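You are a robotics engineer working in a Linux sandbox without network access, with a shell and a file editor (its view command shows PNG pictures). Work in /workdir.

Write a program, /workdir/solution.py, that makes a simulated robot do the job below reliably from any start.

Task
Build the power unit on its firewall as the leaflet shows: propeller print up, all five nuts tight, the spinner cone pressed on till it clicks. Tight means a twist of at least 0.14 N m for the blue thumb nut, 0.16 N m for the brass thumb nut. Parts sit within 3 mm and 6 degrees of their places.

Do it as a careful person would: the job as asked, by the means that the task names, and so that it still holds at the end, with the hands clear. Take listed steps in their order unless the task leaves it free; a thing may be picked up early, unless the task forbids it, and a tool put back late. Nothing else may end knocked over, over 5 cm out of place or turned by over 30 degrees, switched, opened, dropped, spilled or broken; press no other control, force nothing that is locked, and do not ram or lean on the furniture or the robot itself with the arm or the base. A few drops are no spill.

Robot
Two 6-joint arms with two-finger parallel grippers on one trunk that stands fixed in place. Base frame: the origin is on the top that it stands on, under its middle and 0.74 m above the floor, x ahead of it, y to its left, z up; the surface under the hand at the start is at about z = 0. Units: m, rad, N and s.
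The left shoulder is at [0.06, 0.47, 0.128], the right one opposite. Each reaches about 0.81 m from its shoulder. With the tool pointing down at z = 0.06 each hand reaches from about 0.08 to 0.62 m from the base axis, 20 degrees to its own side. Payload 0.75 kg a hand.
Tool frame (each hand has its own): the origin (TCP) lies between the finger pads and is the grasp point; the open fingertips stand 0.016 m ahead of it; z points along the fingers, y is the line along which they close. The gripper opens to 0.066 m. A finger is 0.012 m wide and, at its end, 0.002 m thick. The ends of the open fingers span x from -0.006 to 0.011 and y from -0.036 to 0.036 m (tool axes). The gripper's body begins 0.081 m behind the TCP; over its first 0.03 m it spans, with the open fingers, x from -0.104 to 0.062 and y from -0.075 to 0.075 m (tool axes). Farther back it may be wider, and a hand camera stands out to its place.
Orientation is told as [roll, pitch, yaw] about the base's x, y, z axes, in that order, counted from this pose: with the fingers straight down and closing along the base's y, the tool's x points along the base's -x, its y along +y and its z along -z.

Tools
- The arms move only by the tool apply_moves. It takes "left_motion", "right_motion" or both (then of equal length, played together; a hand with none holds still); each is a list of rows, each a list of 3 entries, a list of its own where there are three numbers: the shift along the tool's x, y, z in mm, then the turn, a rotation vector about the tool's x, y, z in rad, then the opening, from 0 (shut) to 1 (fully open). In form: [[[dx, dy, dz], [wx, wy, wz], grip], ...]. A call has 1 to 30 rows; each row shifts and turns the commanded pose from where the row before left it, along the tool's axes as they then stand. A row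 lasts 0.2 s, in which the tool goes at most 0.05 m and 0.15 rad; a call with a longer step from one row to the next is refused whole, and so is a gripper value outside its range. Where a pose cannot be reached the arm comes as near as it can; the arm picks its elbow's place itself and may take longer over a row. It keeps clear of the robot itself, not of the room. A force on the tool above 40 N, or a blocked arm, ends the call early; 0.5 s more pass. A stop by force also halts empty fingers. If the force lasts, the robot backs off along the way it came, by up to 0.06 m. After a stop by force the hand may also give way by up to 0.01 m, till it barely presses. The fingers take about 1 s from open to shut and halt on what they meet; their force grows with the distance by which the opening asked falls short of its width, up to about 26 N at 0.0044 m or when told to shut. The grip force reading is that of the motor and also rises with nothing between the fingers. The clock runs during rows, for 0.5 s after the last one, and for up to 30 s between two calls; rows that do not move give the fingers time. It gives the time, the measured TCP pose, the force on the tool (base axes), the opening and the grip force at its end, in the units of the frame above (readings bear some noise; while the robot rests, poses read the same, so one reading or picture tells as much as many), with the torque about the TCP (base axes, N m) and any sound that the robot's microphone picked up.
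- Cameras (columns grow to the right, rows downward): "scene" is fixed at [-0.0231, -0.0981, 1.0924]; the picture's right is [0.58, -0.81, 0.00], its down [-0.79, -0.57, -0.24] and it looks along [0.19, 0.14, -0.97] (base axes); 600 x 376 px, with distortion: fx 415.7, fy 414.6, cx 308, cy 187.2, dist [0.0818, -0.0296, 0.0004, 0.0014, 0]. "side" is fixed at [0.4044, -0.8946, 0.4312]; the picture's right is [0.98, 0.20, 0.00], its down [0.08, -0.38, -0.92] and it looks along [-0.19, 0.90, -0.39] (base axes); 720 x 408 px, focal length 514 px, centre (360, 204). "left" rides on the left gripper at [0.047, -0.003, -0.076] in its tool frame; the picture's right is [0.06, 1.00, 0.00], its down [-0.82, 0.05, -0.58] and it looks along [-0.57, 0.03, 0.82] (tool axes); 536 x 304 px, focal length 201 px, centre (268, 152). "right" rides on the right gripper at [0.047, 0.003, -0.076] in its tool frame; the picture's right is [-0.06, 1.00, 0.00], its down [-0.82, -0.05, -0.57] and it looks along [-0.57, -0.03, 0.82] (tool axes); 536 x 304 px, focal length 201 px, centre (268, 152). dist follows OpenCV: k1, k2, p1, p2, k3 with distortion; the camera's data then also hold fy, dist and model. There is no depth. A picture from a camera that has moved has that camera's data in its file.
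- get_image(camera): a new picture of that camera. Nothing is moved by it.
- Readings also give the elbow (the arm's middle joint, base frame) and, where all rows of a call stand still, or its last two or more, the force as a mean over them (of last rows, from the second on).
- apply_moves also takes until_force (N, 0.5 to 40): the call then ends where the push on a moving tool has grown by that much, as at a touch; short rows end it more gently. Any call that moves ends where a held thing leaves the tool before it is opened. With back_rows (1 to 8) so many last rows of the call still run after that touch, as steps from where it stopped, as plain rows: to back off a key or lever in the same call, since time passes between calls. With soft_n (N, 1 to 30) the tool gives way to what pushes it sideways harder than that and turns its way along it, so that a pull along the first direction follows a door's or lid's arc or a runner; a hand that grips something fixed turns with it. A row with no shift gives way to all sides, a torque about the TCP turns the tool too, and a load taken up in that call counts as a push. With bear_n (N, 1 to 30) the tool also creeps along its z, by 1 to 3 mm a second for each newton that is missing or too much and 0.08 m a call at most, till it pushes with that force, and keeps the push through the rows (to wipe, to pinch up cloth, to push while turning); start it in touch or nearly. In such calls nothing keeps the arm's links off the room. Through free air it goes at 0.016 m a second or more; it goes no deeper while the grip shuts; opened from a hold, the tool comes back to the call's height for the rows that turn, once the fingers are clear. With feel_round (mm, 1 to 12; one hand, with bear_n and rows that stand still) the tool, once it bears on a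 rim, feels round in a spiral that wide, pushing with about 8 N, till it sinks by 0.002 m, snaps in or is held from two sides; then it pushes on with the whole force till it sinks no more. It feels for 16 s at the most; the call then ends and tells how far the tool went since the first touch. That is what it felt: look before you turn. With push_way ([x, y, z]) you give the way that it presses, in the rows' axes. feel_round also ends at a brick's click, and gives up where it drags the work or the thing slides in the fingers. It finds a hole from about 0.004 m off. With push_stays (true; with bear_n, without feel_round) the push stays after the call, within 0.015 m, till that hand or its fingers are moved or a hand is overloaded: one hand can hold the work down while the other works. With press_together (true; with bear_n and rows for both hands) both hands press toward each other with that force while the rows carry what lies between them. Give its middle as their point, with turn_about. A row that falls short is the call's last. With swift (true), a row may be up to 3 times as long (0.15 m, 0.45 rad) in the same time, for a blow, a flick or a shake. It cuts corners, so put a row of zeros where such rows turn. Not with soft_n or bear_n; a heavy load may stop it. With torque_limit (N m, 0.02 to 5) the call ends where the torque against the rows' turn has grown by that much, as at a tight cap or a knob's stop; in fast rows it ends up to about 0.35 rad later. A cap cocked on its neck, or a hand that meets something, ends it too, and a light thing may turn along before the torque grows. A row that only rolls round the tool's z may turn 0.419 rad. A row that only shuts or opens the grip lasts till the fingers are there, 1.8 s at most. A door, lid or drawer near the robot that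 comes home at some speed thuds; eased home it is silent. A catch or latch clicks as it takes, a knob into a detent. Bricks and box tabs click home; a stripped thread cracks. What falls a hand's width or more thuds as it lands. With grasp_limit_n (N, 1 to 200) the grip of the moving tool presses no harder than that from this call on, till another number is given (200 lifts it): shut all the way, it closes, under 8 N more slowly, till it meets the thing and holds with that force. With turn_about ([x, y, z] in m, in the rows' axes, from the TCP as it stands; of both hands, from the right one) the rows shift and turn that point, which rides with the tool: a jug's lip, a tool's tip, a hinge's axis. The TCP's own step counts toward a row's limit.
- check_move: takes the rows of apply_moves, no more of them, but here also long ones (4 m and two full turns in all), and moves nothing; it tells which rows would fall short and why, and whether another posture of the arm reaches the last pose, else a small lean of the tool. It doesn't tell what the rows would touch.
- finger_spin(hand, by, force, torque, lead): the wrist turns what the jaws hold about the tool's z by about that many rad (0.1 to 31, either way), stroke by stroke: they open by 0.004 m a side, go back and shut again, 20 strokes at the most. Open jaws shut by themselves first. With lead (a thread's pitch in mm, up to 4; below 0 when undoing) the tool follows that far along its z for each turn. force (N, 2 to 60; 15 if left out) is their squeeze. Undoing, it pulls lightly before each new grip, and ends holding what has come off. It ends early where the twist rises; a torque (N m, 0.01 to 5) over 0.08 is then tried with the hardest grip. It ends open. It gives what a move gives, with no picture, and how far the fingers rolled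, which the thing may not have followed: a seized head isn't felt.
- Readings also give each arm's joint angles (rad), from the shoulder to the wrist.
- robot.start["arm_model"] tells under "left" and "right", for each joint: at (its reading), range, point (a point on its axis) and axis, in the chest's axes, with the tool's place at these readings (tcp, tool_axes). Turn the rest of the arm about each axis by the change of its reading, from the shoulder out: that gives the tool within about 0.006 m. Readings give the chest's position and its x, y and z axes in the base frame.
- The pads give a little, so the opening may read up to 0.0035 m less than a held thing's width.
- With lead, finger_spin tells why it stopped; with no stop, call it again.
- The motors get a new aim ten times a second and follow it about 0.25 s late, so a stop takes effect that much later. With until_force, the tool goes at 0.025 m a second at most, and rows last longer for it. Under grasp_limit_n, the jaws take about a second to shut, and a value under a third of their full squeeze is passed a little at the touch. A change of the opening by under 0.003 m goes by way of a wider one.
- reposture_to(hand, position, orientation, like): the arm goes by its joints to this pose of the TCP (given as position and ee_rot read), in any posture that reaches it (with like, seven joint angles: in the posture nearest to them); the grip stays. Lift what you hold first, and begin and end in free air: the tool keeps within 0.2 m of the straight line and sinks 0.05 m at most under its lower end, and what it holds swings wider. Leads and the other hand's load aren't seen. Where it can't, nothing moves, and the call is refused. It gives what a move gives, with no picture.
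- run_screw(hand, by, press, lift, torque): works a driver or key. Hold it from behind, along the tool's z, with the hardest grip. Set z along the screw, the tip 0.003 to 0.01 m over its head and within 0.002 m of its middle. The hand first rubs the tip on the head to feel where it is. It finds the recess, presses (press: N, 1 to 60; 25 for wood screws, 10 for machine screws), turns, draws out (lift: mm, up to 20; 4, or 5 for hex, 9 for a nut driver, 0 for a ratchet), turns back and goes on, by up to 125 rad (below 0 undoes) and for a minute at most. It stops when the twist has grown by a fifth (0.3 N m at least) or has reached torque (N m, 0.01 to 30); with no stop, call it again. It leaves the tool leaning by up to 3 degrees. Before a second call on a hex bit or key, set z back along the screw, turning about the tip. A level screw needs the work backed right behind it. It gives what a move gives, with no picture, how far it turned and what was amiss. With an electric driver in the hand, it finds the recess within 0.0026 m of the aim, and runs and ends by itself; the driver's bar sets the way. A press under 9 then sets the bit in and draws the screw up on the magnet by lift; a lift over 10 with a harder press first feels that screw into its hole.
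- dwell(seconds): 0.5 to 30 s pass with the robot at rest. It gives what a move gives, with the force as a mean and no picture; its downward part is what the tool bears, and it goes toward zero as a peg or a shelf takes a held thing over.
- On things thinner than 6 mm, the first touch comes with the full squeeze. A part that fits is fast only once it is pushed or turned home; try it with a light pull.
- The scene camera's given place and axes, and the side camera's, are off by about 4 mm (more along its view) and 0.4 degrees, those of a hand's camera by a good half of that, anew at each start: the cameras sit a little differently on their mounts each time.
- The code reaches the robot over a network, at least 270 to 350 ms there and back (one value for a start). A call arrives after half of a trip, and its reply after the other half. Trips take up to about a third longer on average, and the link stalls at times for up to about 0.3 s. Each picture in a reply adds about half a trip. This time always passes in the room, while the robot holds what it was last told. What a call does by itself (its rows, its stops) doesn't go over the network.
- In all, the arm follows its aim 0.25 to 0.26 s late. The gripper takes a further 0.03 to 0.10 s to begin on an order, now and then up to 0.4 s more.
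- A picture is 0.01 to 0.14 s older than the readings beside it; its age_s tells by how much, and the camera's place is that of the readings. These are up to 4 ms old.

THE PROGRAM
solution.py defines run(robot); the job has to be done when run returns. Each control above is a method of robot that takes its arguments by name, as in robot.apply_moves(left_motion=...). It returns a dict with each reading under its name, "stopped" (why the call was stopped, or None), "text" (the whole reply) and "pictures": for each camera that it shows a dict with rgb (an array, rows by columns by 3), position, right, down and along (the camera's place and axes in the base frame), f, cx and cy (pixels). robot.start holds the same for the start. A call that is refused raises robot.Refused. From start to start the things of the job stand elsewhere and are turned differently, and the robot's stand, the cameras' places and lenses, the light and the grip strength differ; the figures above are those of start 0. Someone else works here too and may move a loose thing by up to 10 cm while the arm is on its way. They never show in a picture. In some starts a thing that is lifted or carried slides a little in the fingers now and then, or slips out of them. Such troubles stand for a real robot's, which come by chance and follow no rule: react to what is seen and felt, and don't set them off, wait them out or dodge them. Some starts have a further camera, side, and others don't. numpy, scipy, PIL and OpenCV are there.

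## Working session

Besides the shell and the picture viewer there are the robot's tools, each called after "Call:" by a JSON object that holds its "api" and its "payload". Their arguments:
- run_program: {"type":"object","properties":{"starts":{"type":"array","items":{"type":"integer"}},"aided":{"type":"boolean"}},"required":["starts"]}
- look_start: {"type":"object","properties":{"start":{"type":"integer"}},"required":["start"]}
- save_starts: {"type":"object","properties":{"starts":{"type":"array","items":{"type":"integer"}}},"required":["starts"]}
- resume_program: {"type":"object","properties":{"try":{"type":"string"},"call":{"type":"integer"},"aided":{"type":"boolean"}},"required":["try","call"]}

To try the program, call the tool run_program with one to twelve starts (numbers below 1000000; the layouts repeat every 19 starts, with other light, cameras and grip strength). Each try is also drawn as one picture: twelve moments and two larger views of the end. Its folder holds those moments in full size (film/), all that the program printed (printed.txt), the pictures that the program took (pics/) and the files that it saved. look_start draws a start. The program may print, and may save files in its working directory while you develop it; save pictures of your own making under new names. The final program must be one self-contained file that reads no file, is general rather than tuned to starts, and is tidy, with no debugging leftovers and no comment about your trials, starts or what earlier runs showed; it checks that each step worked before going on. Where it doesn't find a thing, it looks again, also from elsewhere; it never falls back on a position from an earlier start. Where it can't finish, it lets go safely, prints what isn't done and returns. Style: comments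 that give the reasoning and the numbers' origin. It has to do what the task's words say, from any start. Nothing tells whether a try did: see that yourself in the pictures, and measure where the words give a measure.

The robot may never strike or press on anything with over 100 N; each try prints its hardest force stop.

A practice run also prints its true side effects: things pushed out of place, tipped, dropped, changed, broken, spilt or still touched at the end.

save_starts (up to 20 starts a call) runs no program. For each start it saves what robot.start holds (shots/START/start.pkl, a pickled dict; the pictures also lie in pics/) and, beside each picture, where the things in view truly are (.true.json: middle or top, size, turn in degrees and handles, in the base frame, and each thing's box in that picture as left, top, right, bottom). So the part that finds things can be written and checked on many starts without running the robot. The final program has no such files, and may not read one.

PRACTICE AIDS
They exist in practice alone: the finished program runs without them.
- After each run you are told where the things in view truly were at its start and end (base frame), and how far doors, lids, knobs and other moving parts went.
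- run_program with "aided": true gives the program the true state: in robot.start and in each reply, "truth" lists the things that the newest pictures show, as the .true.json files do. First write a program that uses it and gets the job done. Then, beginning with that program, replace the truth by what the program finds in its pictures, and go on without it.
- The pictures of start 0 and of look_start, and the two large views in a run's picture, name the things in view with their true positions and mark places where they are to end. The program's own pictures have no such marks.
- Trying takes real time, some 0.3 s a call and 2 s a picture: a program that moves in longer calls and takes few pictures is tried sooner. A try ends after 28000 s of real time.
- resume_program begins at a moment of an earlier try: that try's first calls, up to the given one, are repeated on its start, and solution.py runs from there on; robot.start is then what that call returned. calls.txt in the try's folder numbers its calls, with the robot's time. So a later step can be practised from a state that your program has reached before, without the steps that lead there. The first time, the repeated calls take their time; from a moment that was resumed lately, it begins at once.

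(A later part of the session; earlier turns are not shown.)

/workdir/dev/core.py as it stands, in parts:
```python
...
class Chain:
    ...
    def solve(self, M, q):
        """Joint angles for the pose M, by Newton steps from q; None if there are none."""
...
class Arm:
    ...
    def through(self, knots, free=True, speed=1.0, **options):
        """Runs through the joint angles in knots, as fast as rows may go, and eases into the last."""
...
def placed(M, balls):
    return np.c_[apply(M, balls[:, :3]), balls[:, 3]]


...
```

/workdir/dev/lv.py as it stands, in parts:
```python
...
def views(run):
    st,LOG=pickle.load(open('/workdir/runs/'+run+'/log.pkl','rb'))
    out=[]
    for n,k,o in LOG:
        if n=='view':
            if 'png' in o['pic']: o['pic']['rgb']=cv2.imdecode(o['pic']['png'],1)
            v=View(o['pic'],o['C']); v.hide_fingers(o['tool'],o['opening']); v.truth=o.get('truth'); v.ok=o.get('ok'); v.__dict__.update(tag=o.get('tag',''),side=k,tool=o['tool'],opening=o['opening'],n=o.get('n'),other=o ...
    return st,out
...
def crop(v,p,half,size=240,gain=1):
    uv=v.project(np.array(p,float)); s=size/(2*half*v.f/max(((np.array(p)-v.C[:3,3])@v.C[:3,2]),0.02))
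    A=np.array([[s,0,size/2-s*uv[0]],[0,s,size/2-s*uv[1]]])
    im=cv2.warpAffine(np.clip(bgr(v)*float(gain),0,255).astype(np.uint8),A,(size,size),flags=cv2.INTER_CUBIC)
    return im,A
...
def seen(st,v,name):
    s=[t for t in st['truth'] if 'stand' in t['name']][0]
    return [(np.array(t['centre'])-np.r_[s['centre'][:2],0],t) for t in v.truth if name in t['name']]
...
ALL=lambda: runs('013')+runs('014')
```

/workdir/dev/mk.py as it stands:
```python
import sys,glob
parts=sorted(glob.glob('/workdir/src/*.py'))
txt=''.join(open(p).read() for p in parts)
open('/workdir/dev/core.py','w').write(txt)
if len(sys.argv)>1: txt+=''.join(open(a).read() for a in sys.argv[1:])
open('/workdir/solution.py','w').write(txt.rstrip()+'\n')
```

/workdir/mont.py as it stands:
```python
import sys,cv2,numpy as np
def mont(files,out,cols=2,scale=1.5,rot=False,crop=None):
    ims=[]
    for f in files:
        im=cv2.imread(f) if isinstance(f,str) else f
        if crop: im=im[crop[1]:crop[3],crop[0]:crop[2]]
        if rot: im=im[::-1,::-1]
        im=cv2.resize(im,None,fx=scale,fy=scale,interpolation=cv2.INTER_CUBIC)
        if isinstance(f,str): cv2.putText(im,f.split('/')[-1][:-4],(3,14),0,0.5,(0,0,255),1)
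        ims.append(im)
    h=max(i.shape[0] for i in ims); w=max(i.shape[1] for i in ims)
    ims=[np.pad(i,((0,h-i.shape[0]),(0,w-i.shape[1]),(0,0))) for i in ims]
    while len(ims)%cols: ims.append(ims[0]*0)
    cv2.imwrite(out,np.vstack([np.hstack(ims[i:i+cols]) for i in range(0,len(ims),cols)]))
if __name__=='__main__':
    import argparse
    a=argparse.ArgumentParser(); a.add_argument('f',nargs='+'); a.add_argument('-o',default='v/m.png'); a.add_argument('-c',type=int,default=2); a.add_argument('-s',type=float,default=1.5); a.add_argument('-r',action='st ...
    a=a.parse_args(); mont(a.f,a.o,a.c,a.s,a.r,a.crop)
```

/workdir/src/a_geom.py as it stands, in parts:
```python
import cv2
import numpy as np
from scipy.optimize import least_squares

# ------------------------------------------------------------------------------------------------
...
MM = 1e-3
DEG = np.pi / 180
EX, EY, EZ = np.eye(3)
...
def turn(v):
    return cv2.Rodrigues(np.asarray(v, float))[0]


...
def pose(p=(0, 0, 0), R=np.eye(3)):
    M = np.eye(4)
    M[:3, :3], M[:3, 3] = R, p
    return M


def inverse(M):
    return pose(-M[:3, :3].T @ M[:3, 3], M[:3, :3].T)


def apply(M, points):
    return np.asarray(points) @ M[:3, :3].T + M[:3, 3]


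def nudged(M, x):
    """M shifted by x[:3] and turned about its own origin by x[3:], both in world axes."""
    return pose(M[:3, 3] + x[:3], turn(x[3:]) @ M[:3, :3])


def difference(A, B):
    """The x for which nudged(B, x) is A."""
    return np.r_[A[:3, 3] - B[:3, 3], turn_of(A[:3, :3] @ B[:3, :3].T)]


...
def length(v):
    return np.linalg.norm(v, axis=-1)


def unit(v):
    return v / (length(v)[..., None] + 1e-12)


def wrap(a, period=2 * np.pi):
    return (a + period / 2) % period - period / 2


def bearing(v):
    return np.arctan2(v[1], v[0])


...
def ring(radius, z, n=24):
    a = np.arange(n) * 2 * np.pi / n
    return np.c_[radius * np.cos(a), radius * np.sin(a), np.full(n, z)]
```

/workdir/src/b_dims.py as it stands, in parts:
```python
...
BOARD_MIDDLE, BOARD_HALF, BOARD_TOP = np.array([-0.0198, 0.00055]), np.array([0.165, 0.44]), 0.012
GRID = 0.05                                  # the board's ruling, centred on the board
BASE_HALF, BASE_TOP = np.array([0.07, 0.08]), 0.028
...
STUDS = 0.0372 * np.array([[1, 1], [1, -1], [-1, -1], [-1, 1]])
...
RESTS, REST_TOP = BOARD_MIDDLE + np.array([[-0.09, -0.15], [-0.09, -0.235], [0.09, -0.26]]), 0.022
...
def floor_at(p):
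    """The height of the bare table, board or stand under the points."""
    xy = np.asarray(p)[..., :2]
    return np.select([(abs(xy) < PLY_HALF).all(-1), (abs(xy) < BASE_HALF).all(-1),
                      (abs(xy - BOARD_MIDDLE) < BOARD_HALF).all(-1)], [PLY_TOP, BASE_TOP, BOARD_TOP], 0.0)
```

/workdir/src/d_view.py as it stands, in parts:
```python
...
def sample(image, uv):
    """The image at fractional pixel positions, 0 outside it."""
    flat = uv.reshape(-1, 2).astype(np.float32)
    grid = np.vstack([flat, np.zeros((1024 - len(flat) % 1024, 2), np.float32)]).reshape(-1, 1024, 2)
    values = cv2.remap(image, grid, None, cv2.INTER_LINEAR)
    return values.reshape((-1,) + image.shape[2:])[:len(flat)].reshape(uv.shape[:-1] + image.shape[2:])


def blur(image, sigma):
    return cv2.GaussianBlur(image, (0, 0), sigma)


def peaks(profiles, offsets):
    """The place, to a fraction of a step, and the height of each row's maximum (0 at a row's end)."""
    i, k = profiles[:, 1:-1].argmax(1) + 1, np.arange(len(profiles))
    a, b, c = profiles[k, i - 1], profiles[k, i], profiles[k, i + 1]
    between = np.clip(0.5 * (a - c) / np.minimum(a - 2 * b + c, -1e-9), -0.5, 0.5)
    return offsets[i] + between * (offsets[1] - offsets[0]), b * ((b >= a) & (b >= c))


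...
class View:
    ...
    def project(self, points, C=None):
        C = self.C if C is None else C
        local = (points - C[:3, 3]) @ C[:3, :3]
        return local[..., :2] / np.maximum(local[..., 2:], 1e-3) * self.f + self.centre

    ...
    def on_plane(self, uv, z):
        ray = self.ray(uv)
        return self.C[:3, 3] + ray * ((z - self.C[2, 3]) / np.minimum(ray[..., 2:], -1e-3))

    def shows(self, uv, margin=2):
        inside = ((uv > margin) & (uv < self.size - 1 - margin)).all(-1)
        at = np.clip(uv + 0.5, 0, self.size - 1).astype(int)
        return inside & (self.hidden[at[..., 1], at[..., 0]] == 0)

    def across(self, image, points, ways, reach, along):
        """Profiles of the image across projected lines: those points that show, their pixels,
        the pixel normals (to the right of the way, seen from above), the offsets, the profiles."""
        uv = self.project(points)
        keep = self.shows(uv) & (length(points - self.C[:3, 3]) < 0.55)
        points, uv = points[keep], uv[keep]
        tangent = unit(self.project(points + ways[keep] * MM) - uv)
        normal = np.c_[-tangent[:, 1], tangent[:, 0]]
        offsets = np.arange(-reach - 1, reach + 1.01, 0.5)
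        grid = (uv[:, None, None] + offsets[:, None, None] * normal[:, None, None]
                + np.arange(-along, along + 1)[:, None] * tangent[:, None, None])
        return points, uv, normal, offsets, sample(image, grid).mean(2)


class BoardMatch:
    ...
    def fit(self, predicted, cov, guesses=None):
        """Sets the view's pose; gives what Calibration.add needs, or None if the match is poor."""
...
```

View /workdir/v/m1.png

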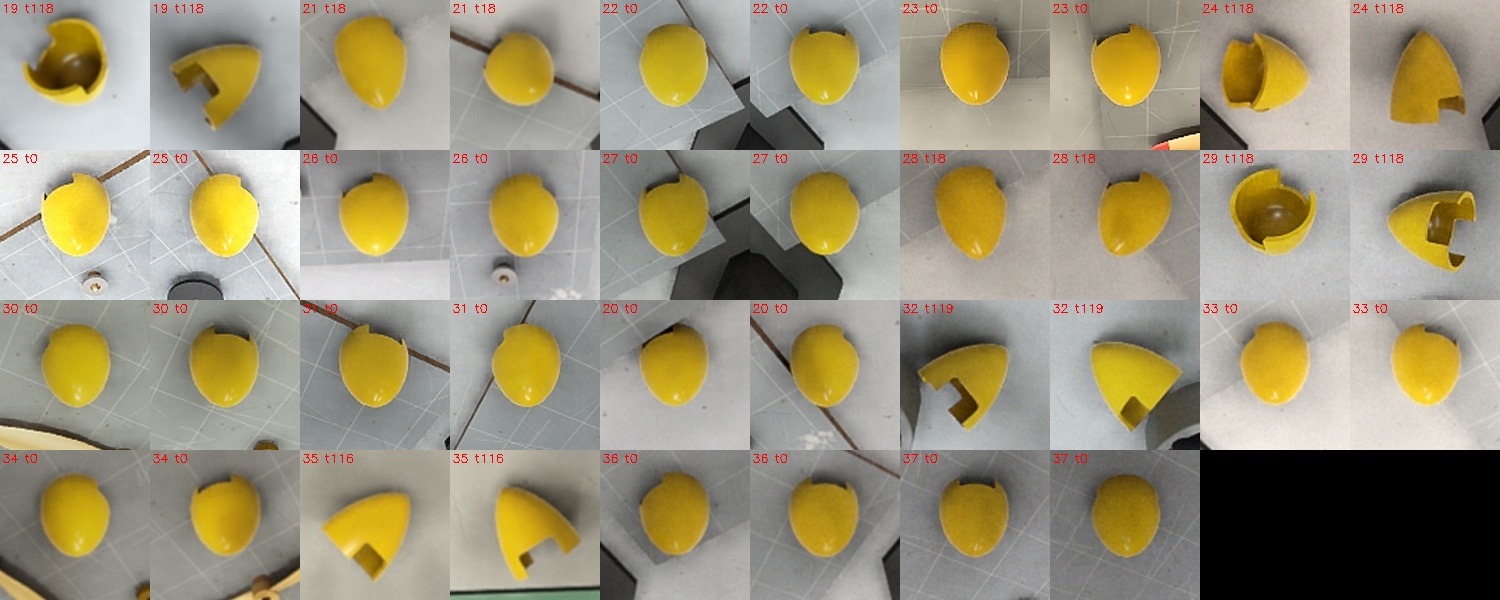

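```bash
cd /workdir; python3 - <<'E'
import re
s=open('src/d_view.py').read()
s=s.replace('''    def across(self, image, points''','''    @cached_property
    def features(self):
        """Images, by name, that depend little on the light: the table and the board count as grey."""
        uv = np.mgrid[4:self.size[0]:8, 4:self.size[1]:8].reshape(2, -1).T
        xy, colours = self.on_plane(uv, 0)[:, :2], self.rgb[uv[:, 1], uv[:, 0]]
        grey = self.shows(uv) & (xy > WORK_AREA[0]).all(1) & (xy < WORK_AREA[1]).all(1) & (colours.min(1) > 45)
        r, g, b = cv2.split(blur(self.rgb, 0.5) / (np.median(colours[grey], axis=0) if grey.sum() > 30 else 130))
        light, window = np.log((r + g + b) / 3 + 0.15), np.ones((11, 11), np.uint8)
        return {"light": light, "dark": -light, "blue": (b - r) / (b + r + 0.15),
                "yellow": (g - b) / (g + b + 0.15), "red": (r - g) / (r + g + 0.15),
                "pit": cv2.morphologyEx(light, cv2.MORPH_BLACKHAT, window),
                "gleam": cv2.morphologyEx(light, cv2.MORPH_TOPHAT, window)}

    def across(self, image, points''')
open('src/d_view.py','w').write(s)
s=open('src/a_geom.py').read()
s=s.replace('''import cv2
import numpy as np
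from scipy.optimize import least_squares
''','''from collections import namedtuple
from dataclasses import dataclass
from functools import cached_property

import cv2
import numpy as np
''')
open('src/a_geom.py','w').write(s)
s=open('src/b_dims.py').read()
s=s.replace('''GRID = 0.05 ''','''WORK_AREA = np.array([[-0.44, -0.63], [0.22, 0.62]])         # the table before the leaflet
GRID = 0.05 ''')
open('src/b_dims.py','w').write(s)
E
cat > src/f_parts.py <<'E'
# ------------------------------------------------------------------------------------------------
# The parts. Each has its frame at the middle of its foot, with z along its hole; sizes are in mm.
# In a picture a part is a few convex pieces, whose outlines show as steps in one feature image.
# ------------------------------------------------------------------------------------------------
# step: inside less outside, for a plain edge (signed unless either is set; 0 for a piece that only
# hides others). face: 1 or -1 for a mark on the top or the foot, 0 for a body.
Piece = namedtuple("Piece", "points feature step face either", defaults=(0, False))
# A patch that gives a part away: above this level in a feature, so many mm^2 large, so high up.
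Clue = namedtuple("Clue", "feature level least most height")


def lathe(*profile, at=(0, 0), n=24):
    return MM * (np.vstack([ring(radius, z, n) for radius, z in profile]) + [*at, 0])


def ball_ring(count, radius, z, size):
    return MM * np.c_[ring(radius, z, count), np.full(count, size)]


def holes(radius, top):
    return [Piece(lathe((radius, z), n=16), "light", -0.4, face) for z, face in ((top, 1), (0, -1))]


@dataclass(eq=False)
class Kind:
    name: str
    count: int
    pieces: list
    clues: list
    balls: np.ndarray        # its bulk, for keeping clear of it
    symmetry: int = 0        # it looks the same so many times in a turn; 0 if round
    lying: tuple = ()        # the tilts (degrees) in which it may lie, other than upright
    reversible: bool = False

    def __post_init__(self):
        self.points = np.vstack([piece.points for piece in self.pieces])
        self.radius, self.height = length(self.points[:, :2]).max(), self.points[:, 2].max()
        self.middle = pose(self.points[:, 2].mean() * EZ)


def _spacer():
    pieces = [Piece(lathe((6.5, 0), (6.5, 25)), "light", 0.15, either=True), *holes(2.8, 25)]
    pieces += [Piece(lathe((6.5, z)), "light", 0.15, face, True) for z, face in ((25, 1), (0, -1))]
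    return Kind("spacer", 4, pieces, [Clue("pit", 0.45, 4, 70, 25), Clue("gleam", 0.3, 30, 250, 10)],
                np.vstack([ball_ring(1, 0, z, 7.5) for z in (5, 12.5, 20)]), lying=(90,), reversible=True)


def _nut(name, count, radius, collar, hole, feature, step):
    pieces = [Piece(lathe((radius, 3), (radius, 12)), feature, step),
              Piece(lathe((collar, 0), (collar, 3)), feature, step), *holes(hole, 12)]
    return Kind(name, count, pieces, [Clue(feature, step, 0.8 * radius ** 2, 9 * radius ** 2, 8)],
                ball_ring(8, radius - 5, 6.5, 6), lying=(40, 90, 140, 180))


def _motor():
    pieces = [Piece(lathe((20.5, 30), (20.5, 33), (12, 43)), "red", 0.25, 1),
              Piece(lathe((20.5, 4), (20.5, 33)), "light", 0), Piece(lathe((4, 43), (4, 78), n=8), "light", 0)]
    pieces += [Piece(lathe((8, 0), (8, 4), at=xy / MM, n=16), "light", -0.2) for xy in STUDS]
    bar = MM * np.array([[x, y, z] for x in (-52, 52) for y in (-6.5, 6.5) for z in (0, 4)])
    pieces += [Piece(bar @ turn(side * np.pi / 4 * EZ), "light", -0.2) for side in (1, -1)]
    arms = [placed(pose(R=turn(np.pi / 4 * EZ)), ball_ring(4, radius, 0, 8)) for radius in (28, 40, 53)]
    balls = [ball_ring(6, 9, 22, 13), ball_ring(1, 0, 33, 14)] + [ball_ring(1, 0, z, 5) for z in (50, 58, 66, 74)]
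    return Kind("motor", 1, pieces, [Clue("red", 0.35, 400, 3000, 35)], np.vstack(arms + balls), 4, (12,))


def _disc(name, radius, thickness, step, either, clues):
    balls = [ball_ring(int(r), r, thickness / 2, 4) for r in np.arange(radius - 3, 4, -7)]
    pieces = [Piece(lathe((radius, 0), (radius, thickness), n=36), "light", step, either=either)]
    return Kind(name, 1, pieces, clues, np.vstack(balls), lying=(15,), reversible=True)


def _propeller():
    # Along a blade: the distance from the hub and the half width. The blades are twisted about z = 5.5.
    blade = np.array([[11, 7], [30, 9.5], [50, 12], [75, 13.3], [105, 11.5], [124, 8], [135, 5], [140, 1.5]])
    outline = MM * np.array([[x, side * y, 5.5] for x, y in blade for side in (1, -1)])
    pieces = [Piece(outline * [side, side, 1], "blue", -0.08) for side in (1, -1)]
    pieces += [Piece(lathe((11, 0), (11, 11)), "blue", -0.08), *holes(4.3, 11)]
    x = np.arange(-135, 136, 9)
    balls = MM * np.c_[x, 0 * x, np.full(len(x), 5.5), np.interp(abs(x), *blade.T).clip(8)]
    return Kind("propeller", 1, pieces, [Clue("yellow", 0.08, 3000, 8000, 6)], balls, 2)


def _cone():
    def radius(z):
        return 25.5 * (1 - (z / 56.5) ** 2) ** 0.72
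    # A slot for the blades, 34 wide and 14 high, runs through its foot along x and leaves two skirts.
    arc = np.linspace(-1, 1, 9) * np.arccos(17 / 25)
    skirt = MM * np.vstack([np.c_[np.outer(radius(z), np.sin(arc)).T, radius(z) * np.cos(arc), np.full(9, z)] for z in (0, 14)])
    pieces = [Piece(lathe(*[(radius(z), z) for z in (14, 22, 30, 38, 45, 50, 54, 56.4)]), "yellow", 0.25)]
    pieces += [Piece(skirt * [1, side, 1], "yellow", 0.25) for side in (1, -1)]
    balls = [ball_ring(10, 18, 7, 8), ball_ring(1, 0, 20, 23), ball_ring(1, 0, 44, 13)]
    return Kind("cone", 1, pieces, [Clue("yellow", 0.45, 900, 4500, 22)], np.vstack(balls), 2, (20, 118))


SPACER, MOTOR, PROPELLER, CONE = _spacer(), _motor(), _propeller(), _cone()
BLUE_NUT = _nut("blue nut", 4, 10, 6.5, 2.6, "blue", 0.2)
BRASS_NUT = _nut("brass nut", 1, 12.5, 8, 4, "yellow", 0.14)
BACKPLATE = _disc("backplate", 25.5, 4, -0.2, False, [Clue("dark", 0.15, 1200, 3200, 3)])
WASHER = _disc("washer", 11, 3, 0.12, True, [Clue("gleam", 0.15, 60, 500, 3), Clue("pit", 0.2, 15, 120, 3)])
KINDS = [SPACER, MOTOR, BLUE_NUT, BACKPLATE, PROPELLER, WASHER, BRASS_NUT, CONE]


def outline(kind, P, view):
    """Where the part's edges would show at the pose P. For each piece that shows: the piece, points
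    along its outline (part frame), their pixels, and the outward normals there."""
    eye = apply(inverse(P), view.C[:3, 3])
    hulls = []
    for piece in kind.pieces:
        if piece.face == 0 or piece.face * unit(eye - piece.points[0])[2] > 0.3:
            uv = view.project(apply(P, piece.points))
            order = cv2.convexHull(uv.astype(np.float32), returnPoints=False).ravel()
            order = np.r_[order, order[0]]
            sides = np.diff(uv[order], axis=0)
            hulls.append((piece, piece.points[order], uv[order], unit(sides[:, ::-1] * [1, -1]), length(sides)))
    for piece, points, uv, normals, sides in hulls:
        if piece.step and len(sides) > 2:
            ends = np.r_[0, np.cumsum(sides)]
            count = int(np.clip(ends[-1] / 2.5, 12, 60))
            i, t = np.divmod(np.interp((np.arange(count) + 0.5) / count * ends[-1], ends, np.arange(len(ends))), 1)
            i = i.astype(int)
            points = points[i] + t[:, None] * (points[i + 1] - points[i])
            at, normals = view.project(apply(P, points)), normals[i]
            keep = view.shows(at + 1.5 * normals) & view.shows(at - 1.5 * normals)
            for other, _, corners, out, _ in hulls:
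                if other is not piece and other.face == piece.face == 0:
                    keep &= ((at + normals) @ out.T - (corners[:-1] * out).sum(1)).max(1) > 0
            if keep.any():
                yield piece, points[keep], at[keep], normals[keep]


# merit: edge points found less a share of those missed; shares: the share found, for each view that
# has the part in sight; cov: of the pose of its middle.
Fit = namedtuple("Fit", "pose merit shares cov")


def fit_part(kind, P, views, spread, reaches=(0.005, 0.003, 0.0015, 0, 0)):
    """Fits a part to the edges in the views, from the pose P, which is thought right within spread
    (shift and turn of its middle: six deviations, or their covariance). Edges are sought within
    each of the reaches (m) in turn, and always within 1.5 px."""
    start = M = P @ kind.middle
    firmness = np.linalg.inv(np.diag(np.square(spread)) if np.ndim(spread) == 1 else spread)
    for reach in reaches:
        P = M @ inverse(kind.middle)
        rows, merit, shares = [np.zeros((0, 9))], 0.0, []
        for view in views:
            span = max(1.5, reach * view.f / length(M[:3, 3] - view.C[:3, 3]))
            offsets = np.arange(-np.ceil(span) - 1.5, np.ceil(span) + 1.6, 0.5)
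            found = []
            for piece, points, uv, normals in outline(kind, P, view):
                profiles = sample(view.features[piece.feature], uv[:, None] + offsets[:, None] * normals[:, None])
                steps = (profiles[:, :-4] - profiles[:, 4:]) / piece.step
                error, height = peaks((abs(steps) if piece.either else steps) / (1 + (offsets[2:-2] / span) ** 2 / 4), offsets[2:-2])
                strength = np.clip(height, 0, 1)
                world = apply(P, points)
                local = (world - view.C[:3, 3]) @ view.C[:3, :3]
                slope = np.c_[normals, -(normals * local[:, :2]).sum(1) / local[:, 2]] * view.f / local[:, 2:] @ view.C[:3, :3].T
                rows.append(np.c_[slope, np.cross(world - M[:3, 3], slope), error, strength ** 2, np.full(len(uv), span)])
                found.append(strength * np.exp(-error ** 2))
            found = np.concatenate(found + [[]])
            if len(found) >= 10:
                merit += max((found - 0.3).sum(), 0)
                shares.append(found.mean())
        J, (error, weight, span) = np.split(np.vstack(rows), [6], axis=1)[0], np.vstack(rows)[:, 6:].T
        step = np.zeros(6)
        for _ in range(3):
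            # 1 px of noise a point, as neighbours err alike, and next to no say for those far off.
            W = weight / (1 + ((J @ step - error) / (0.7 * span)) ** 2) ** 2
            H = J.T @ (J * W[:, None]) + firmness
            step = np.linalg.solve(H, J.T @ (W * error) - firmness @ difference(M, start))
        M = nudged(M, step)
    return Fit(M @ inverse(kind.middle), merit, np.array(shares), np.linalg.inv(H))


def tilt_of(P):
    return np.arccos(np.clip(P[2, 2], -1, 1))


def on_floor(kind, xy, R, floor):
    """The pose in which a part with the axes R has its middle over xy and touches a level floor."""
    return pose(np.r_[xy[:2] - (R @ kind.middle[:3, 3])[:2], floor - (kind.points @ R[2]).min()], R)


LEVEL = np.array([0.01, 0.01, 0.0003, 0.3 * DEG, 0.3 * DEG, 0.5])      # for a part that stands flat
LOOSE = np.array([0.01, 0.01, 0.004, 0.3, 0.3, 0.5])


def best_fit(kind, guesses, views):
    """The best fit from several (pose, spread). Only the likeliest few are seen through."""
    wide = min(0.004 + 0.15 * kind.radius, 0.012)
    rough = [(fit_part(kind, P, views, spread, (wide, wide / 2, 0.002)), spread) for P, spread in guesses]
    rough.sort(key=lambda pair: -pair[0].merit)
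    return max((fit_part(kind, fit.pose, views, spread, (0.003, 0.002, 0, 0)) for fit, spread in rough[:3]),
               key=lambda fit: fit.merit)


def recognise(kind, xy, views, floor=None):
    """How a part of this kind lies near xy, if there is one. It counts as standing flat unless
    another attitude explains the pictures clearly better."""
    def floors(radius):
        return [floor] if floor else set(floor_at(np.r_[xy[:2], 0] + ring(radius, 0, 8)))

    steps = int(kind.radius / 0.009) + 3
    spins = [turn(2 * np.pi / kind.symmetry * k / steps * EZ) for k in range(steps)] if kind.symmetry else [np.eye(3)]
    flat = best_fit(kind, [(on_floor(kind, xy, R, z), LEVEL) for z in floors(0.004) for R in spins], views)
    if floor or not kind.lying or (len(floors(kind.radius + 0.004)) == 1 and sureness(flat) > 0.8 and 180 not in kind.lying):
        return flat
    guesses = [(flat.pose, LOOSE)]
    for tilt in kind.lying:
        ways = [0] if tilt == 180 else np.arange(0, 180 if kind.reversible and tilt == 90 else 360, 45)
        guesses += [(on_floor(kind, xy, turn(way * DEG * EZ) @ turn(tilt * DEG * EY) @ R, min(floors(0.008))), LOOSE)
                    for way in ways for R in spins[::2]]
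    other = best_fit(kind, guesses, views)
    return other if other.merit > 1.08 * flat.merit + 2 and tilt_of(other.pose) > 4 * DEG else flat


def sureness(fit):
    """The share of its edges found in the better half of the views; others may be blocked."""
    return np.sort(fit.shares)[len(fit.shares) // 2 - (len(fit.shares) == 2):].mean() if len(fit.shares) else 0.0


def clue_places(kind, views):
    """Places at which the views show a clue to this kind of part, the most often seen first."""
    places = []
    for view in views:
        for clue in kind.clues:
            mask = (view.features[clue.feature] > clue.level) & (view.hidden == 0)
            _, _, stats, middles = cv2.connectedComponentsWithStats(mask.astype(np.uint8))
            over_board = view.on_plane(middles[1:], BOARD_TOP + clue.height * MM)
            points = np.where(floor_at(over_board)[:, None] > 0, over_board, view.on_plane(middles[1:], clue.height * MM))
            sight = points - view.C[:3, 3]
            depth = sight @ view.C[:3, 2]
            area = stats[1:, 4] * (depth / view.f / MM) ** 2 * depth / length(sight)
            keep = (area > clue.least) & (area < clue.most) & (length(sight) < 0.42) & (unit(sight)[:, 2] < -0.5)
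            places += list(points[keep & (points[:, :2] > WORK_AREA[0]).all(1) & (points[:, :2] < WORK_AREA[1]).all(1), :2])
    places, groups = np.array(places).reshape(-1, 2), []
    while len(places):
        near = length(places[:, None] - places) < 0.005 + 0.3 * kind.radius
        group = near[near.sum(1).argmax()]
        groups.append((group.sum(), np.median(places[group], axis=0)))
        places = places[~group]
    return groups


def best_views(views, point, count=4):
    """The views that have a point in plain sight: near ones first, and from different sides."""
    def cost(view):
        sight = point - view.C[:3, 3]
        return length(sight) * (2 + unit(sight)[2] + sum(max(unit(sight) @ way - 0.85, 0) * 3 for way in ways))

    left = [view for view in views if (point - view.C[:3, 3]) @ view.C[:3, 2] > 0.03
            and length(point - view.C[:3, 3]) < 0.45 and view.shows(view.project(point + ring(0.004, 0, 4)), 4).all()]
    chosen, ways = [], []
    while left and len(chosen) < count:
        chosen.append(min(left, key=cost))
        left.remove(chosen[-1])
        ways.append(unit(point - chosen[-1].C[:3, 3]))
    return chosen


E
python3 dev/mk.py
cat >> dev/lv.py <<'E'
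NAME={SPACER:'spacer',MOTOR:'electric',BLUE_NUT:'blue',BACKPLATE:'backplate',PROPELLER:'wooden',WASHER:'washer',BRASS_NUT:'brass',CONE:'cone'}
KN={v:k for k,v in NAME.items()}
def overlay(v,kind,P,half=None,size=200,text=''):
    im,A=crop(v,apply(P,kind.middle[:3,3]),half or max(kind.radius,kind.height/2)*1.6,size)
    for piece,pts,uv,n in outline(kind,P,v):
        for p in (uv@A[:,:2].T+A[:,2]): cv2.circle(im,(int(p[0]*16),int(p[1]*16)),12,(0,255,0) if piece.face==0 else (255,0,255),-1,cv2.LINE_AA,4)
    cv2.putText(im,text,(2,12),0,0.4,(0,0,255)); return im
def closeups(st,V,kind):
    for i,v in enumerate(V[:-1]):
        if NAME[kind] in v.tag and v.tag.endswith('0') and V[i+1].tag.endswith('1'):
            c=seen(st,V[i+1],NAME[kind])
            if c: yield [v,V[i+1]],min(c,key=lambda c:length(v.project(c[0])-[268,90])+length(V[i+1].project(c[0])-[268,90]))
E
cat > dev/d4.py <<'E'
from lv import *
import time
kind=KN[sys.argv[1]]; ims=[]; rng=np.random.default_rng(0); E=[]
for r in ALL():
    st,V=views(r)
    for vs,(p,t) in closeups(st,V,kind):
        t0=time.process_time()
        f=recognise(kind,p[:2]+rng.normal(0,0.002,2),vs,REST_TOP if kind in(BACKPLATE,WASHER,PROPELLER) else None)
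        c=apply(f.pose,[0,0,kind.height/2]); e=(c-p)/MM; tl=tilt_of(f.pose)/DEG
        dy=wrap(bearing(f.pose[:3,0])-t['yaw']*DEG,2*np.pi/kind.symmetry)/DEG if kind.symmetry else 0
        bad=length(e)>1.5 or abs(tl-t['tilt'])>3 or sureness(f)<0.65 or t['tilt']>0 or abs(dy)>3
        if not bad: E.append(np.r_[e,dy,sureness(f),time.process_time()-t0])
        if bad or kind.count==1: print(r[-2:],p.round(3),'err',e.round(1),'tilt %.0f/%d dyaw %.1f'%(tl,t['tilt'],dy),'merit %.0f'%f.merit,f.shares,'%.2fs'%(time.process_time()-t0))
        if bad or len(ims)<4: ims+=[overlay(v,kind,f.pose,text=r[-2:]) for v in vs]
if E: print(len(E),'mean',np.mean(E,0),'std',np.std(E,0),'min',np.min(E,0))
mont(ims[:32],'v/m.png',8,1.0)
E
timeout 280 python3 dev/d4.py blue
```

```text
19 [-0.2   0.21  0.01] err [ 0.4 -0.7 -1.7] tilt 87/90 dyaw 0.0 merit 31 [0.67 0.76] 0.19s
21 [0.11 0.01 0.02] err [ 0.1  0.2 -1. ] tilt 12/0 dyaw 0.0 merit 39 [0.69 0.74] 0.21s
23 [-0.19  0.34  0.01] err [ 1.6 -0.4 -1.2] tilt 57/48 dyaw 0.0 merit 35 [0.5  0.86] 0.20s
24 [0.13 0.33 0.02] err [-0.5 -0.2 -0.3] tilt 13/0 dyaw 0.0 merit 41 [0.71 0.78] 0.18s
25 [0.09 0.45 0.01] err [-0.4 -1.   1. ] tilt 55/48 dyaw 0.0 merit 39 [0.8  0.79] 0.18s
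29 [0.16 0.36 0.01] err [ 0.3 -0.9 -1. ] tilt 86/90 dyaw 0.0 merit 40 [0.82 0.87] 0.17s
31 [-0.21  0.33  0.01] err [ 0.8 -0.5 -0.4] tilt 178/180 dyaw 0.0 merit 44 [0.79 0.8 ] 0.19s
32 [-0.19  0.1   0.01] err [0.8 0.1 0.5] tilt 52/48 dyaw 0.0 merit 47 [0.71 0.87] 0.16s
32 [0.11 0.13 0.02] err [-0.3  0.   0.2] tilt 19/0 dyaw 0.0 merit 37 [0.67 0.69] 0.19s
32 [0.15 0.32 0.01] err [-0.6 -0.1 -0.5] tilt 38/31 dyaw 0.0 merit 36 [0.65 0.74] 0.23s
65 mean [ 0.26 -0.5  -0.16  0.    0.79  0.19] std [0.22 0.23 0.13 0.   0.05 0.02] min [-0.43 -1.2  -0.42  0.    0.69  0.14]
```

View /workdir/v/m.png

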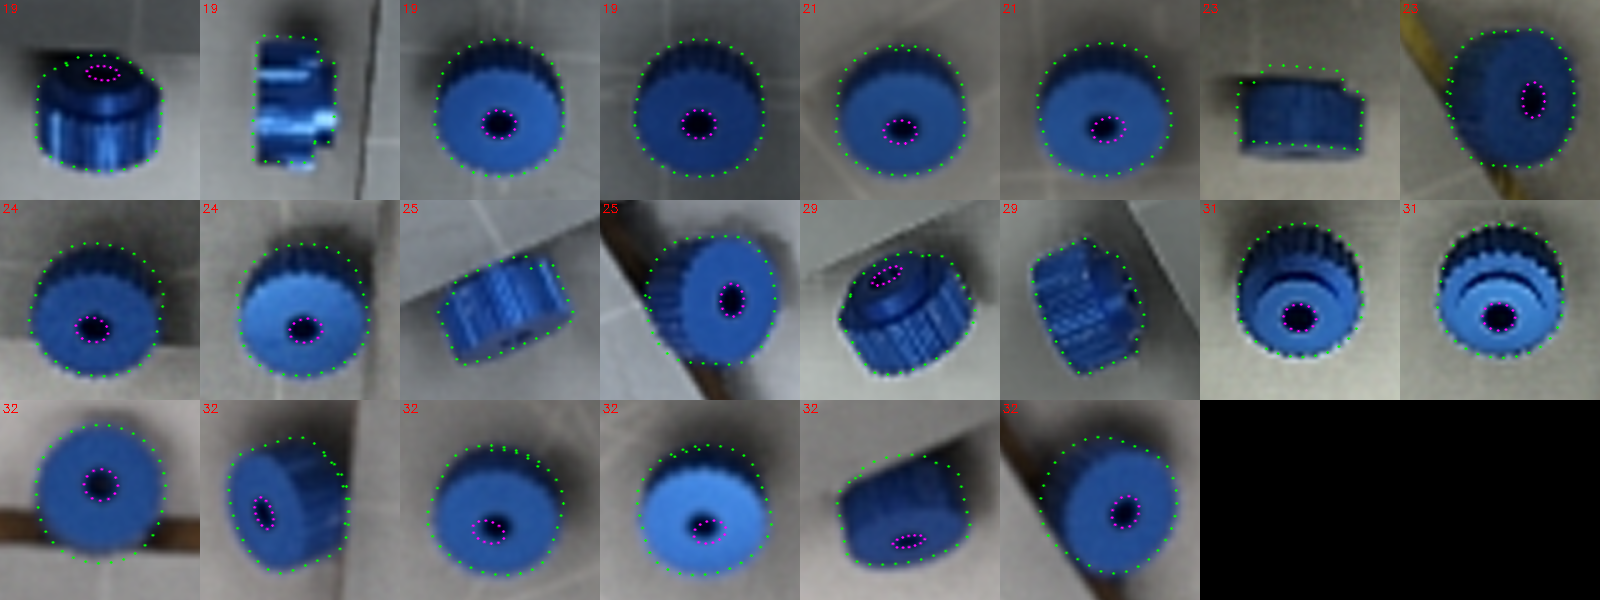

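```bash
cd /workdir; cat > dev/d5.py <<'E'
from lv import *
import core
def nut(feature,step):
    def make(r,c,z0,h,top,rt):
        ps=[Piece(lathe((r,z0),(r,top)),feature,step),Piece(lathe((c,0),(c,z0)),feature,step),*holes(h,top),Piece(lathe((rt,top)),'light',0.2,1,True)]
        return Kind('n',1,ps,[],None,lying=(40,90,140,180))
    return make
def spacer(r,h,top,rt):
    ps=[Piece(lathe((r,0),(r,top)),'light',0.15,either=True),*holes(h,top)]+[Piece(lathe((rt,z)),'light',0.15,f,True) for z,f in((top,1),(0,-1))]
    return Kind('s',1,ps,[],None,lying=(90,),reversible=True)
def cone(r0,r1,r2,r3,r4,r5,top,w,hz,rs):
    arc=np.linspace(-1,1,9)
    sk=MM*np.vstack([np.c_[r*np.sin(arc*np.arccos(w/r)),r*np.cos(arc*np.arccos(w/r)),np.full(9,z)] for r,z in((r0,0),(rs,hz))])
    ps=[Piece(lathe((rs,hz),(r1,22),(r2,30),(r3,38),(r4,45),(r5,51),(1.5,top)),'yellow',0.25)]+[Piece(sk*[1,s,1],'yellow',0.25) for s in(1,-1)]
    return Kind('c',1,ps,[],None,2,(20,118))
def motor(r,z0,z1,rc,zc,rd,w,t):
    ps=[Piece(lathe((r,z0),(r,z1),(rc,zc)),'red',0.25,1),Piece(lathe((20.5,4),(20.5,33)),'light',0),Piece(lathe((4,43),(4,78),n=8),'light',0)]
    ps+=[Piece(lathe((rd,0),(rd,t),at=xy/MM,n=16),'light',-0.2) for xy in STUDS]
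    bar=MM*np.array([[x,y,z] for x in(-52,52) for y in(-w,w) for z in(0,t)])
    ps+=[Piece(bar@turn(s*np.pi/4*EZ),'light',-0.2) for s in(1,-1)]
    return Kind('m',1,ps,[],None,4,(12,))
def disc(step,either):
    return lambda r,t:Kind('d',1,[Piece(lathe((r,0),(r,t),n=36),'light',step,either=either)],[],None)
def prop(*a):
    X=[11,30,50,75,105,124,135]
    o=MM*np.array([[x,s*a[i+(s<0)*7],5.5+s*a[14]*min(1,50/x)*min(1,x/30)] for i,x in enumerate(X) for s in(1,-1)]+[[a[15],0,5.5]])
    return Kind('p',1,[Piece(o*[s,s,1],'blue',-0.08) for s in(1,-1)]+[Piece(lathe((a[16],0),(a[16],11)),'blue',-0.08),*holes(a[17],11)],[],None,2)
M={'blue':(nut('blue',.2),[10,6.5,3,2.6,12,10]),'brass':(nut('yellow',.14),[12.5,8,3,4,12,12.5]),'spacer':(spacer,[6.5,2.8,25,6.5]),
 'cone':(cone,[25.5,22.6,20,16.5,12.4,7.5,56.4,17,14,24.3]),'electric':(motor,[20.5,30,33,12,43,8,6.5,4]),'backplate':(disc(-.2,False),[25.5,4]),'washer':(disc(.12,True),[11,3]),
 'wooden':(prop,[7,9.5,12,13.3,11.5,8,5]*2+[0,140,11,4.3])}
name=sys.argv[1]; kind=KN[name]; make,x=M[name]; x=np.array(x,float); D=[]
for r in ALL():
    st,V=views(r); k=0
    for vs,(p,t) in closeups(st,V,kind):
        k+=1
        if k>1 and not t['tilt']: continue
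        f=recognise(kind,p[:2],vs,REST_TOP if kind in(BACKPLATE,WASHER,PROPELLER) else None)
        if abs(tilt_of(f.pose)/DEG-t['tilt'])<10: D.append([vs,f.pose,LOOSE if t['tilt'] else LEVEL])
def score(x,keep=False):
    K=make(*x); s=[]
    for d in D:
        f=fit_part(K,d[1],d[0],d[2],(0,0)); s.append(f.shares.mean())
        if keep: d[1]=f.pose
    return np.mean(s)
best=score(x); print(len(D),best)
for step in (0.8,0.8,0.4,0.4,0.2):
    for i in range(len(x)):
        for s in(step,-step):
            y=x.copy(); y[i]+=s; c=score(y)
            if c>best+2e-4: best,x=c,y; break
    best=score(x,True); print(name,x,'%.3f'%best,flush=True)
E
(for k in blue brass spacer backplate washer electric; do timeout 200 python3 dev/d5.py $k | sed -n '1p;$p'; done) > v/o1.txt 2>&1 &
(for k in cone wooden; do timeout 250 python3 dev/d5.py $k | sed -n '1p;$p'; done) > v/o2.txt 2>&1; wait; cat v/o1.txt v/o2.txt
```

```text
23 0.7733127335423567
blue [ 9.6  6.5  3.8  2.2 11.6  9.8] 0.861
10 0.6840327172141891
brass [11.7  7.8  3.8  3.8 11.8 12.3] 0.814
20 0.7825428638484475
spacer [ 6.5  2.2 25.2  6.7] 0.834
19 0.9712372085187901
backplate [25.5  4. ] 0.973
19 0.7940590293099501
washer [11.   1.6] 0.886
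19 0.7580614319823009
electric [20.5 32.6 34.8 12.  43.   8.   6.1  3.2] 0.849
19 0.65675331035988
cone [24.3 21.6 19.2 15.7 11.6  7.5 54.4 15.4 12.8 23.5] 0.815
19 0.5586398153821044
wooden [  8.   10.9  13.4  14.5  12.1   8.6   3.8   5.4   8.9  12.   13.3  11.9   9.2   5.4   2.6 141.6  11.4   3.5] 0.735
```

```bash
cd /workdir; python3 - <<'E'
s=open('src/f_parts.py').read()
s=s.replace('''*holes(2.8, 25)]''','''*holes(2.3, 25)]''')
s=s.replace('''    pieces = [Piece(lathe((radius, 3), (radius, 12)), feature, step),
              Piece(lathe((collar, 0), (collar, 3)), feature, step), *holes(hole, 12)]
''','''    # Coloured edges show about 0.4 mm inside their true place.
    pieces = [Piece(lathe((radius - 0.5, 3.8), (radius - 0.5, 11.7)), feature, step), *holes(hole, 11.7),
              Piece(lathe((collar, 0), (collar, 3.8)), feature, step), Piece(lathe((radius - 0.2, 11.7)), "light", 0.2, 1, True)]
''')
s=s.replace('10, 6.5, 2.6, "blue"','10, 6.5, 2.2, "blue"').replace('12.5, 8, 4, "yellow"','12.5, 7.8, 3.8, "yellow"')
s=s.replace('(20.5, 30), (20.5, 33), (12, 43)','(20.5, 32.6), (20.5, 34.8), (12, 43)')
s=s.replace('lathe((8, 0), (8, 4), at','lathe((8, 0), (8, 3.2), at').replace('for y in (-6.5, 6.5) for z in (0, 4)','for y in (-6.1, 6.1) for z in (0, 3.2)')
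s=s.replace('''    # Along a blade: the distance from the hub and the half width. The blades are twisted about z = 5.5.
    blade = np.array([[11, 7], [30, 9.5], [50, 12], [75, 13.3], [105, 11.5], [124, 8], [135, 5], [140, 1.5]])
    outline = MM * np.array([[x, side * y, 5.5] for x, y in blade for side in (1, -1)])
    pieces = [Piece(outline * [side, side, 1], "blue", -0.08) for side in (1, -1)]
    pieces += [Piece(lathe((11, 0), (11, 11)), "blue", -0.08), *holes(4.3, 11)]
''','''    # Along a blade: the distance from the hub, the half width, and how far the twist lifts one edge.
    blade = np.array([[11, 6.7, 1], [30, 9.9, 2.6], [50, 12.7, 2.6], [75, 13.9, 1.7], [105, 12, 1.2],
                      [124, 8.9, 1], [135, 4.6, 1], [141, 0.5, 0]])
    edges = MM * np.array([[x, side * y, 5.5 + side * lift] for x, y, lift in blade for side in (1, -1)])
    pieces = [Piece(edges * [side, side, 1], "blue", -0.08) for side in (1, -1)]
    pieces += [Piece(lathe((11.3, 0), (11.3, 11)), "blue", -0.08), *holes(3.7, 11)]
''').replace('np.interp(abs(x), *blade.T)','np.interp(abs(x), *blade.T[:2])')
a=s.index('def _cone():'); b=s.index('    pieces += [Piece(skirt')
s=s[:a]+'''def _cone():
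    profile = [(24.4, 0), (23.5, 12.8), (21.6, 22), (19.2, 30), (15.7, 38), (11.6, 45), (7.5, 51), (1.5, 54.6)]
    # A slot for the blades, 31 wide and 13 high, runs through its foot along x and leaves two skirts.
    skirt = MM * np.array([[r * np.sin(a), r * np.cos(a), z] for r, z in profile[:2]
                           for a in np.linspace(-1, 1, 9) * np.arccos(15.4 / r)])
    pieces = [Piece(lathe(*profile[1:]), "yellow", 0.25)]
'''+s[b:]
open('src/f_parts.py','w').write(s)
E
python3 dev/mk.py
(for k in blue spacer brass washer; do echo $k; timeout 200 python3 dev/d4.py $k; cp v/m.png v/k_$k.png; done) > v/o1.txt 2>&1; cat v/o1.txt; python3 - <<'E'
import cv2,numpy as np
ims=[cv2.imread('/workdir/v/k_%s.png'%k) for k in('spacer','brass','washer')]
cv2.imwrite('/workdir/v/m1.png',np.vstack([i[:600] for i in ims]))
E
```

```text
blue
19 [-0.2   0.21  0.01] err [ 1.4 -0.4 -0.4] tilt 93/90 dyaw 0.0 merit 40 [0.85 0.84] 0.22s
23 [-0.19  0.34  0.01] err [ 1.5 -0.6 -1.3] tilt 53/48 dyaw 0.0 merit 52 [0.59 0.84] 0.22s
25 [0.09 0.45 0.01] err [-0.2 -0.9  0.8] tilt 51/48 dyaw 0.0 merit 47 [0.72 0.77] 0.22s
29 [0.16 0.36 0.01] err [ 0.1 -1.1 -0.8] tilt 90/90 dyaw 0.0 merit 42 [0.87 0.9 ] 0.21s
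31 [-0.21  0.33  0.01] err [ 1.2 -0.1 -2.1] tilt 0/180 dyaw 0.0 merit 67 [0.78 0.76] 0.22s
32 [-0.19  0.1   0.01] err [ 0.7 -0.1  0.2] tilt 47/48 dyaw 0.0 merit 75 [0.76 0.89] 0.21s
32 [0.15 0.32 0.01] err [-0.4 -0.2 -0.6] tilt 32/31 dyaw 0.0 merit 68 [0.79 0.79] 0.20s
68 mean [ 0.2  -0.48 -0.13  0.    0.88  0.22] std [0.21 0.23 0.11 0.   0.03 0.01] min [-0.38 -1.09 -0.43  0.    0.79  0.18]
spacer
24 [0.06 0.46 0.01] err [-0.  -1.6  0.2] tilt 97/90 dyaw 0.0 merit 29 [0.61 0.56] 0.07s
24 [-0.2  -0.06  0.01] err [-0.6  4.9  3.3] tilt 75/90 dyaw 0.0 merit 13 [0.41 0.53] 0.07s
34 [-0.2   0.12  0.01] err [ 1.3  1.  -0.2] tilt 86/90 dyaw 0.0 merit 25 [0.59 0.48] 0.06s
35 [-0.2  -0.02  0.01] err [ 0.6 -0.2 -0.4] tilt 0/0 dyaw 0.0 merit 40 [0.73 0.51] 0.07s
72 mean [ 0.32 -0.32 -0.54  0.    0.84  0.04] std [0.23 0.34 0.07 0.   0.05 0.02] min [-0.15 -1.02 -0.68  0.    0.7   0.01]
brass
19 [-0.14 -0.37  0.02] err [ 0.3  0.8 -0.4] tilt 0/0 dyaw 0.0 merit 72 [0.72 0.7 ] 0.23s
21 [-0.04 -0.12  0.02] err [ 0.4  0.5 -0.6] tilt 0/0 dyaw 0.0 merit 69 [0.7  0.71] 0.26s
22 [-0.07 -0.26  0.02] err [ 0.3  0.5 -0.3] tilt 0/0 dyaw 0.0 merit 89 [0.86 0.79] 0.25s
23 [-0.11 -0.39  0.02] err [ 0.5  0.9 -0.1] tilt 0/0 dyaw 0.0 merit 88 [0.8  0.84] 0.24s
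24 [-0.06 -0.33  0.02] err [ 0.3  0.7 -0.3] tilt 0/0 dyaw 0.0 merit 85 [0.83 0.78] 0.23s
25 [-0.16 -0.35  0.02] err [ 0.6  0.8 -0.1] tilt 0/0 dyaw 0.0 merit 82 [0.87 0.61] 0.22s
26 [-0.02 -0.19  0.02] err [ 0.2  0.8 -0.1] tilt 0/0 dyaw 0.0 merit 83 [0.76 0.81] 0.21s
27 [ 0.01 -0.24  0.02] err [ 0.2  0.5 -0.3] tilt 0/0 dyaw 0.0 merit 86 [0.83 0.78] 0.22s
28 [-0.13  0.01  0.02] err [ 0.5  0.  -0.2] tilt 0/0 dyaw 0.0 merit 80 [0.8  0.75] 0.23s
29 [ 0.06 -0.5   0.01] err [-0.2  1.4 -0.3] tilt 0/0 dyaw 0.0 merit 104 [0.92 0.9 ] 0.22s
30 [-0.09 -0.28  0.02] err [ 0.4  0.6 -0.2] tilt 0/0 dyaw 0.0 merit 82 [0.78 0.79] 0.22s
31 [-0.02 -0.24  0.02] err [ 0.2  0.5 -0.2] tilt 0/0 dyaw 0.0 merit 95 [0.83 0.88] 0.22s
20 [ 0.01 -0.44  0.02] err [ 0.2  1.  -0.4] tilt 0/0 dyaw 0.0 merit 87 [0.85 0.77] 0.24s
32 [-0.01 -0.26  0.02] err [ 0.3  0.6 -0.3] tilt 0/0 dyaw 0.0 merit 87 [0.83 0.79] 0.21s
33 [-0.02 -0.21  0.02] err [ 0.2  0.6 -0.4] tilt 0/0 dyaw 0.0 merit 84 [0.8  0.79] 0.21s
34 [-0.03 -0.13  0.02] err [ 0.4  0.5 -0.6] tilt 0/0 dyaw 0.0 merit 71 [0.72 0.72] 0.21s
35 [-0.01 -0.2   0.02] err [ 0.4  0.6 -0.6] tilt 0/0 dyaw 0.0 merit 73 [0.75 0.7 ] 0.20s
36 [-0.16 -0.03  0.02] err [ 0.7  0.2 -0.5] tilt 0/0 dyaw 0.0 merit 80 [0.82 0.73] 0.20s
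37 [-0.17 -0.28  0.02] err [ 0.4  0.6 -0.1] tilt 0/0 dyaw 0.0 merit 82 [0.78 0.78] 0.21s
19 mean [ 0.33  0.64 -0.32  0.    0.79  0.22] std [0.18 0.29 0.17 0.   0.05 0.02] min [-0.24  0.04 -0.63  0.    0.71  0.2 ]
washer
19 [-0.11 -0.23  0.02] err [ 0.7  0.5 -0.2] tilt 0/0 dyaw 0.0 merit 28 [0.9  0.58] 0.02s
21 [-0.11 -0.23  0.02] err [ 0.3  0.7 -0.1] tilt 0/0 dyaw 0.0 merit 33 [0.73 0.88] 0.01s
22 [-0.11 -0.23  0.02] err [ 0.7  0.5 -0.1] tilt 0/0 dyaw 0.0 merit 29 [0.85 0.63] 0.01s
23 [-0.11 -0.23  0.02] err [ 0.3  0.7 -0.2] tilt 0/0 dyaw 0.0 merit 33 [0.78 0.83] 0.02s
24 [-0.11 -0.23  0.02] err [ 0.2  0.7 -0.1] tilt 0/0 dyaw 0.0 merit 27 [0.65 0.81] 0.01s
25 [-0.11 -0.23  0.02] err [ 0.4  0.7 -0.3] tilt 0/0 dyaw 0.0 merit 35 [0.83 0.84] 0.02s
26 [-0.11 -0.23  0.02] err [0.3 0.4 0.1] tilt 0/0 dyaw 0.0 merit 36 [0.79 0.93] 0.01s
27 [-0.11 -0.23  0.02] err [ 0.3  0.7 -0.1] tilt 0/0 dyaw 0.0 merit 32 [0.72 0.85] 0.02s
28 [-0.11 -0.23  0.02] err [ 0.3  0.7 -0.2] tilt 0/0 dyaw 0.0 merit 33 [0.77 0.85] 0.01s
29 [-0.11 -0.23  0.02] err [ 0.3  0.7 -0. ] tilt 0/0 dyaw 0.0 merit 28 [0.77 0.69] 0.02s
30 [-0.11 -0.23  0.02] err [ 0.3  0.7 -0.1] tilt 0/0 dyaw 0.0 merit 30 [0.82 0.71] 0.01s
31 [-0.11 -0.23  0.02] err [ 0.7  0.4 -0.2] tilt 0/0 dyaw 0.0 merit 30 [0.69 0.83] 0.02s
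20 [-0.11 -0.23  0.02] err [ 0.6  0.7 -0.1] tilt 0/0 dyaw 0.0 merit 26 [0.6  0.83] 0.02s
32 [-0.11 -0.23  0.02] err [ 0.6  0.5 -0.1] tilt 0/0 dyaw 0.0 merit 34 [0.87 0.79] 0.02s
33 [-0.11 -0.23  0.02] err [ 0.7  0.6 -0.1] tilt 0/0 dyaw 0.0 merit 34 [0.87 0.79] 0.02s
34 [-0.11 -0.23  0.02] err [ 0.6  0.7 -0.2] tilt 0/0 dyaw 0.0 merit 30 [0.7  0.84] 0.02s
35 [-0.11 -0.23  0.02] err [ 0.7  0.5 -0.1] tilt 0/0 dyaw 0.0 merit 33 [0.74 0.89] 0.01s
36 [-0.11 -0.23  0.02] err [ 0.7  0.4 -0.1] tilt 0/0 dyaw 0.0 merit 31 [0.87 0.68] 0.02s
37 [-0.11 -0.23  0.02] err [ 0.3  0.6 -0.1] tilt 0/0 dyaw 0.0 merit 39 [0.91 0.87] 0.01s
19 mean [ 0.46  0.6  -0.12  0.    0.79  0.02] std [0.18 0.12 0.08 0.   0.05 0.  ] min [ 0.18  0.41 -0.26  0.    0.71  0.01]
```

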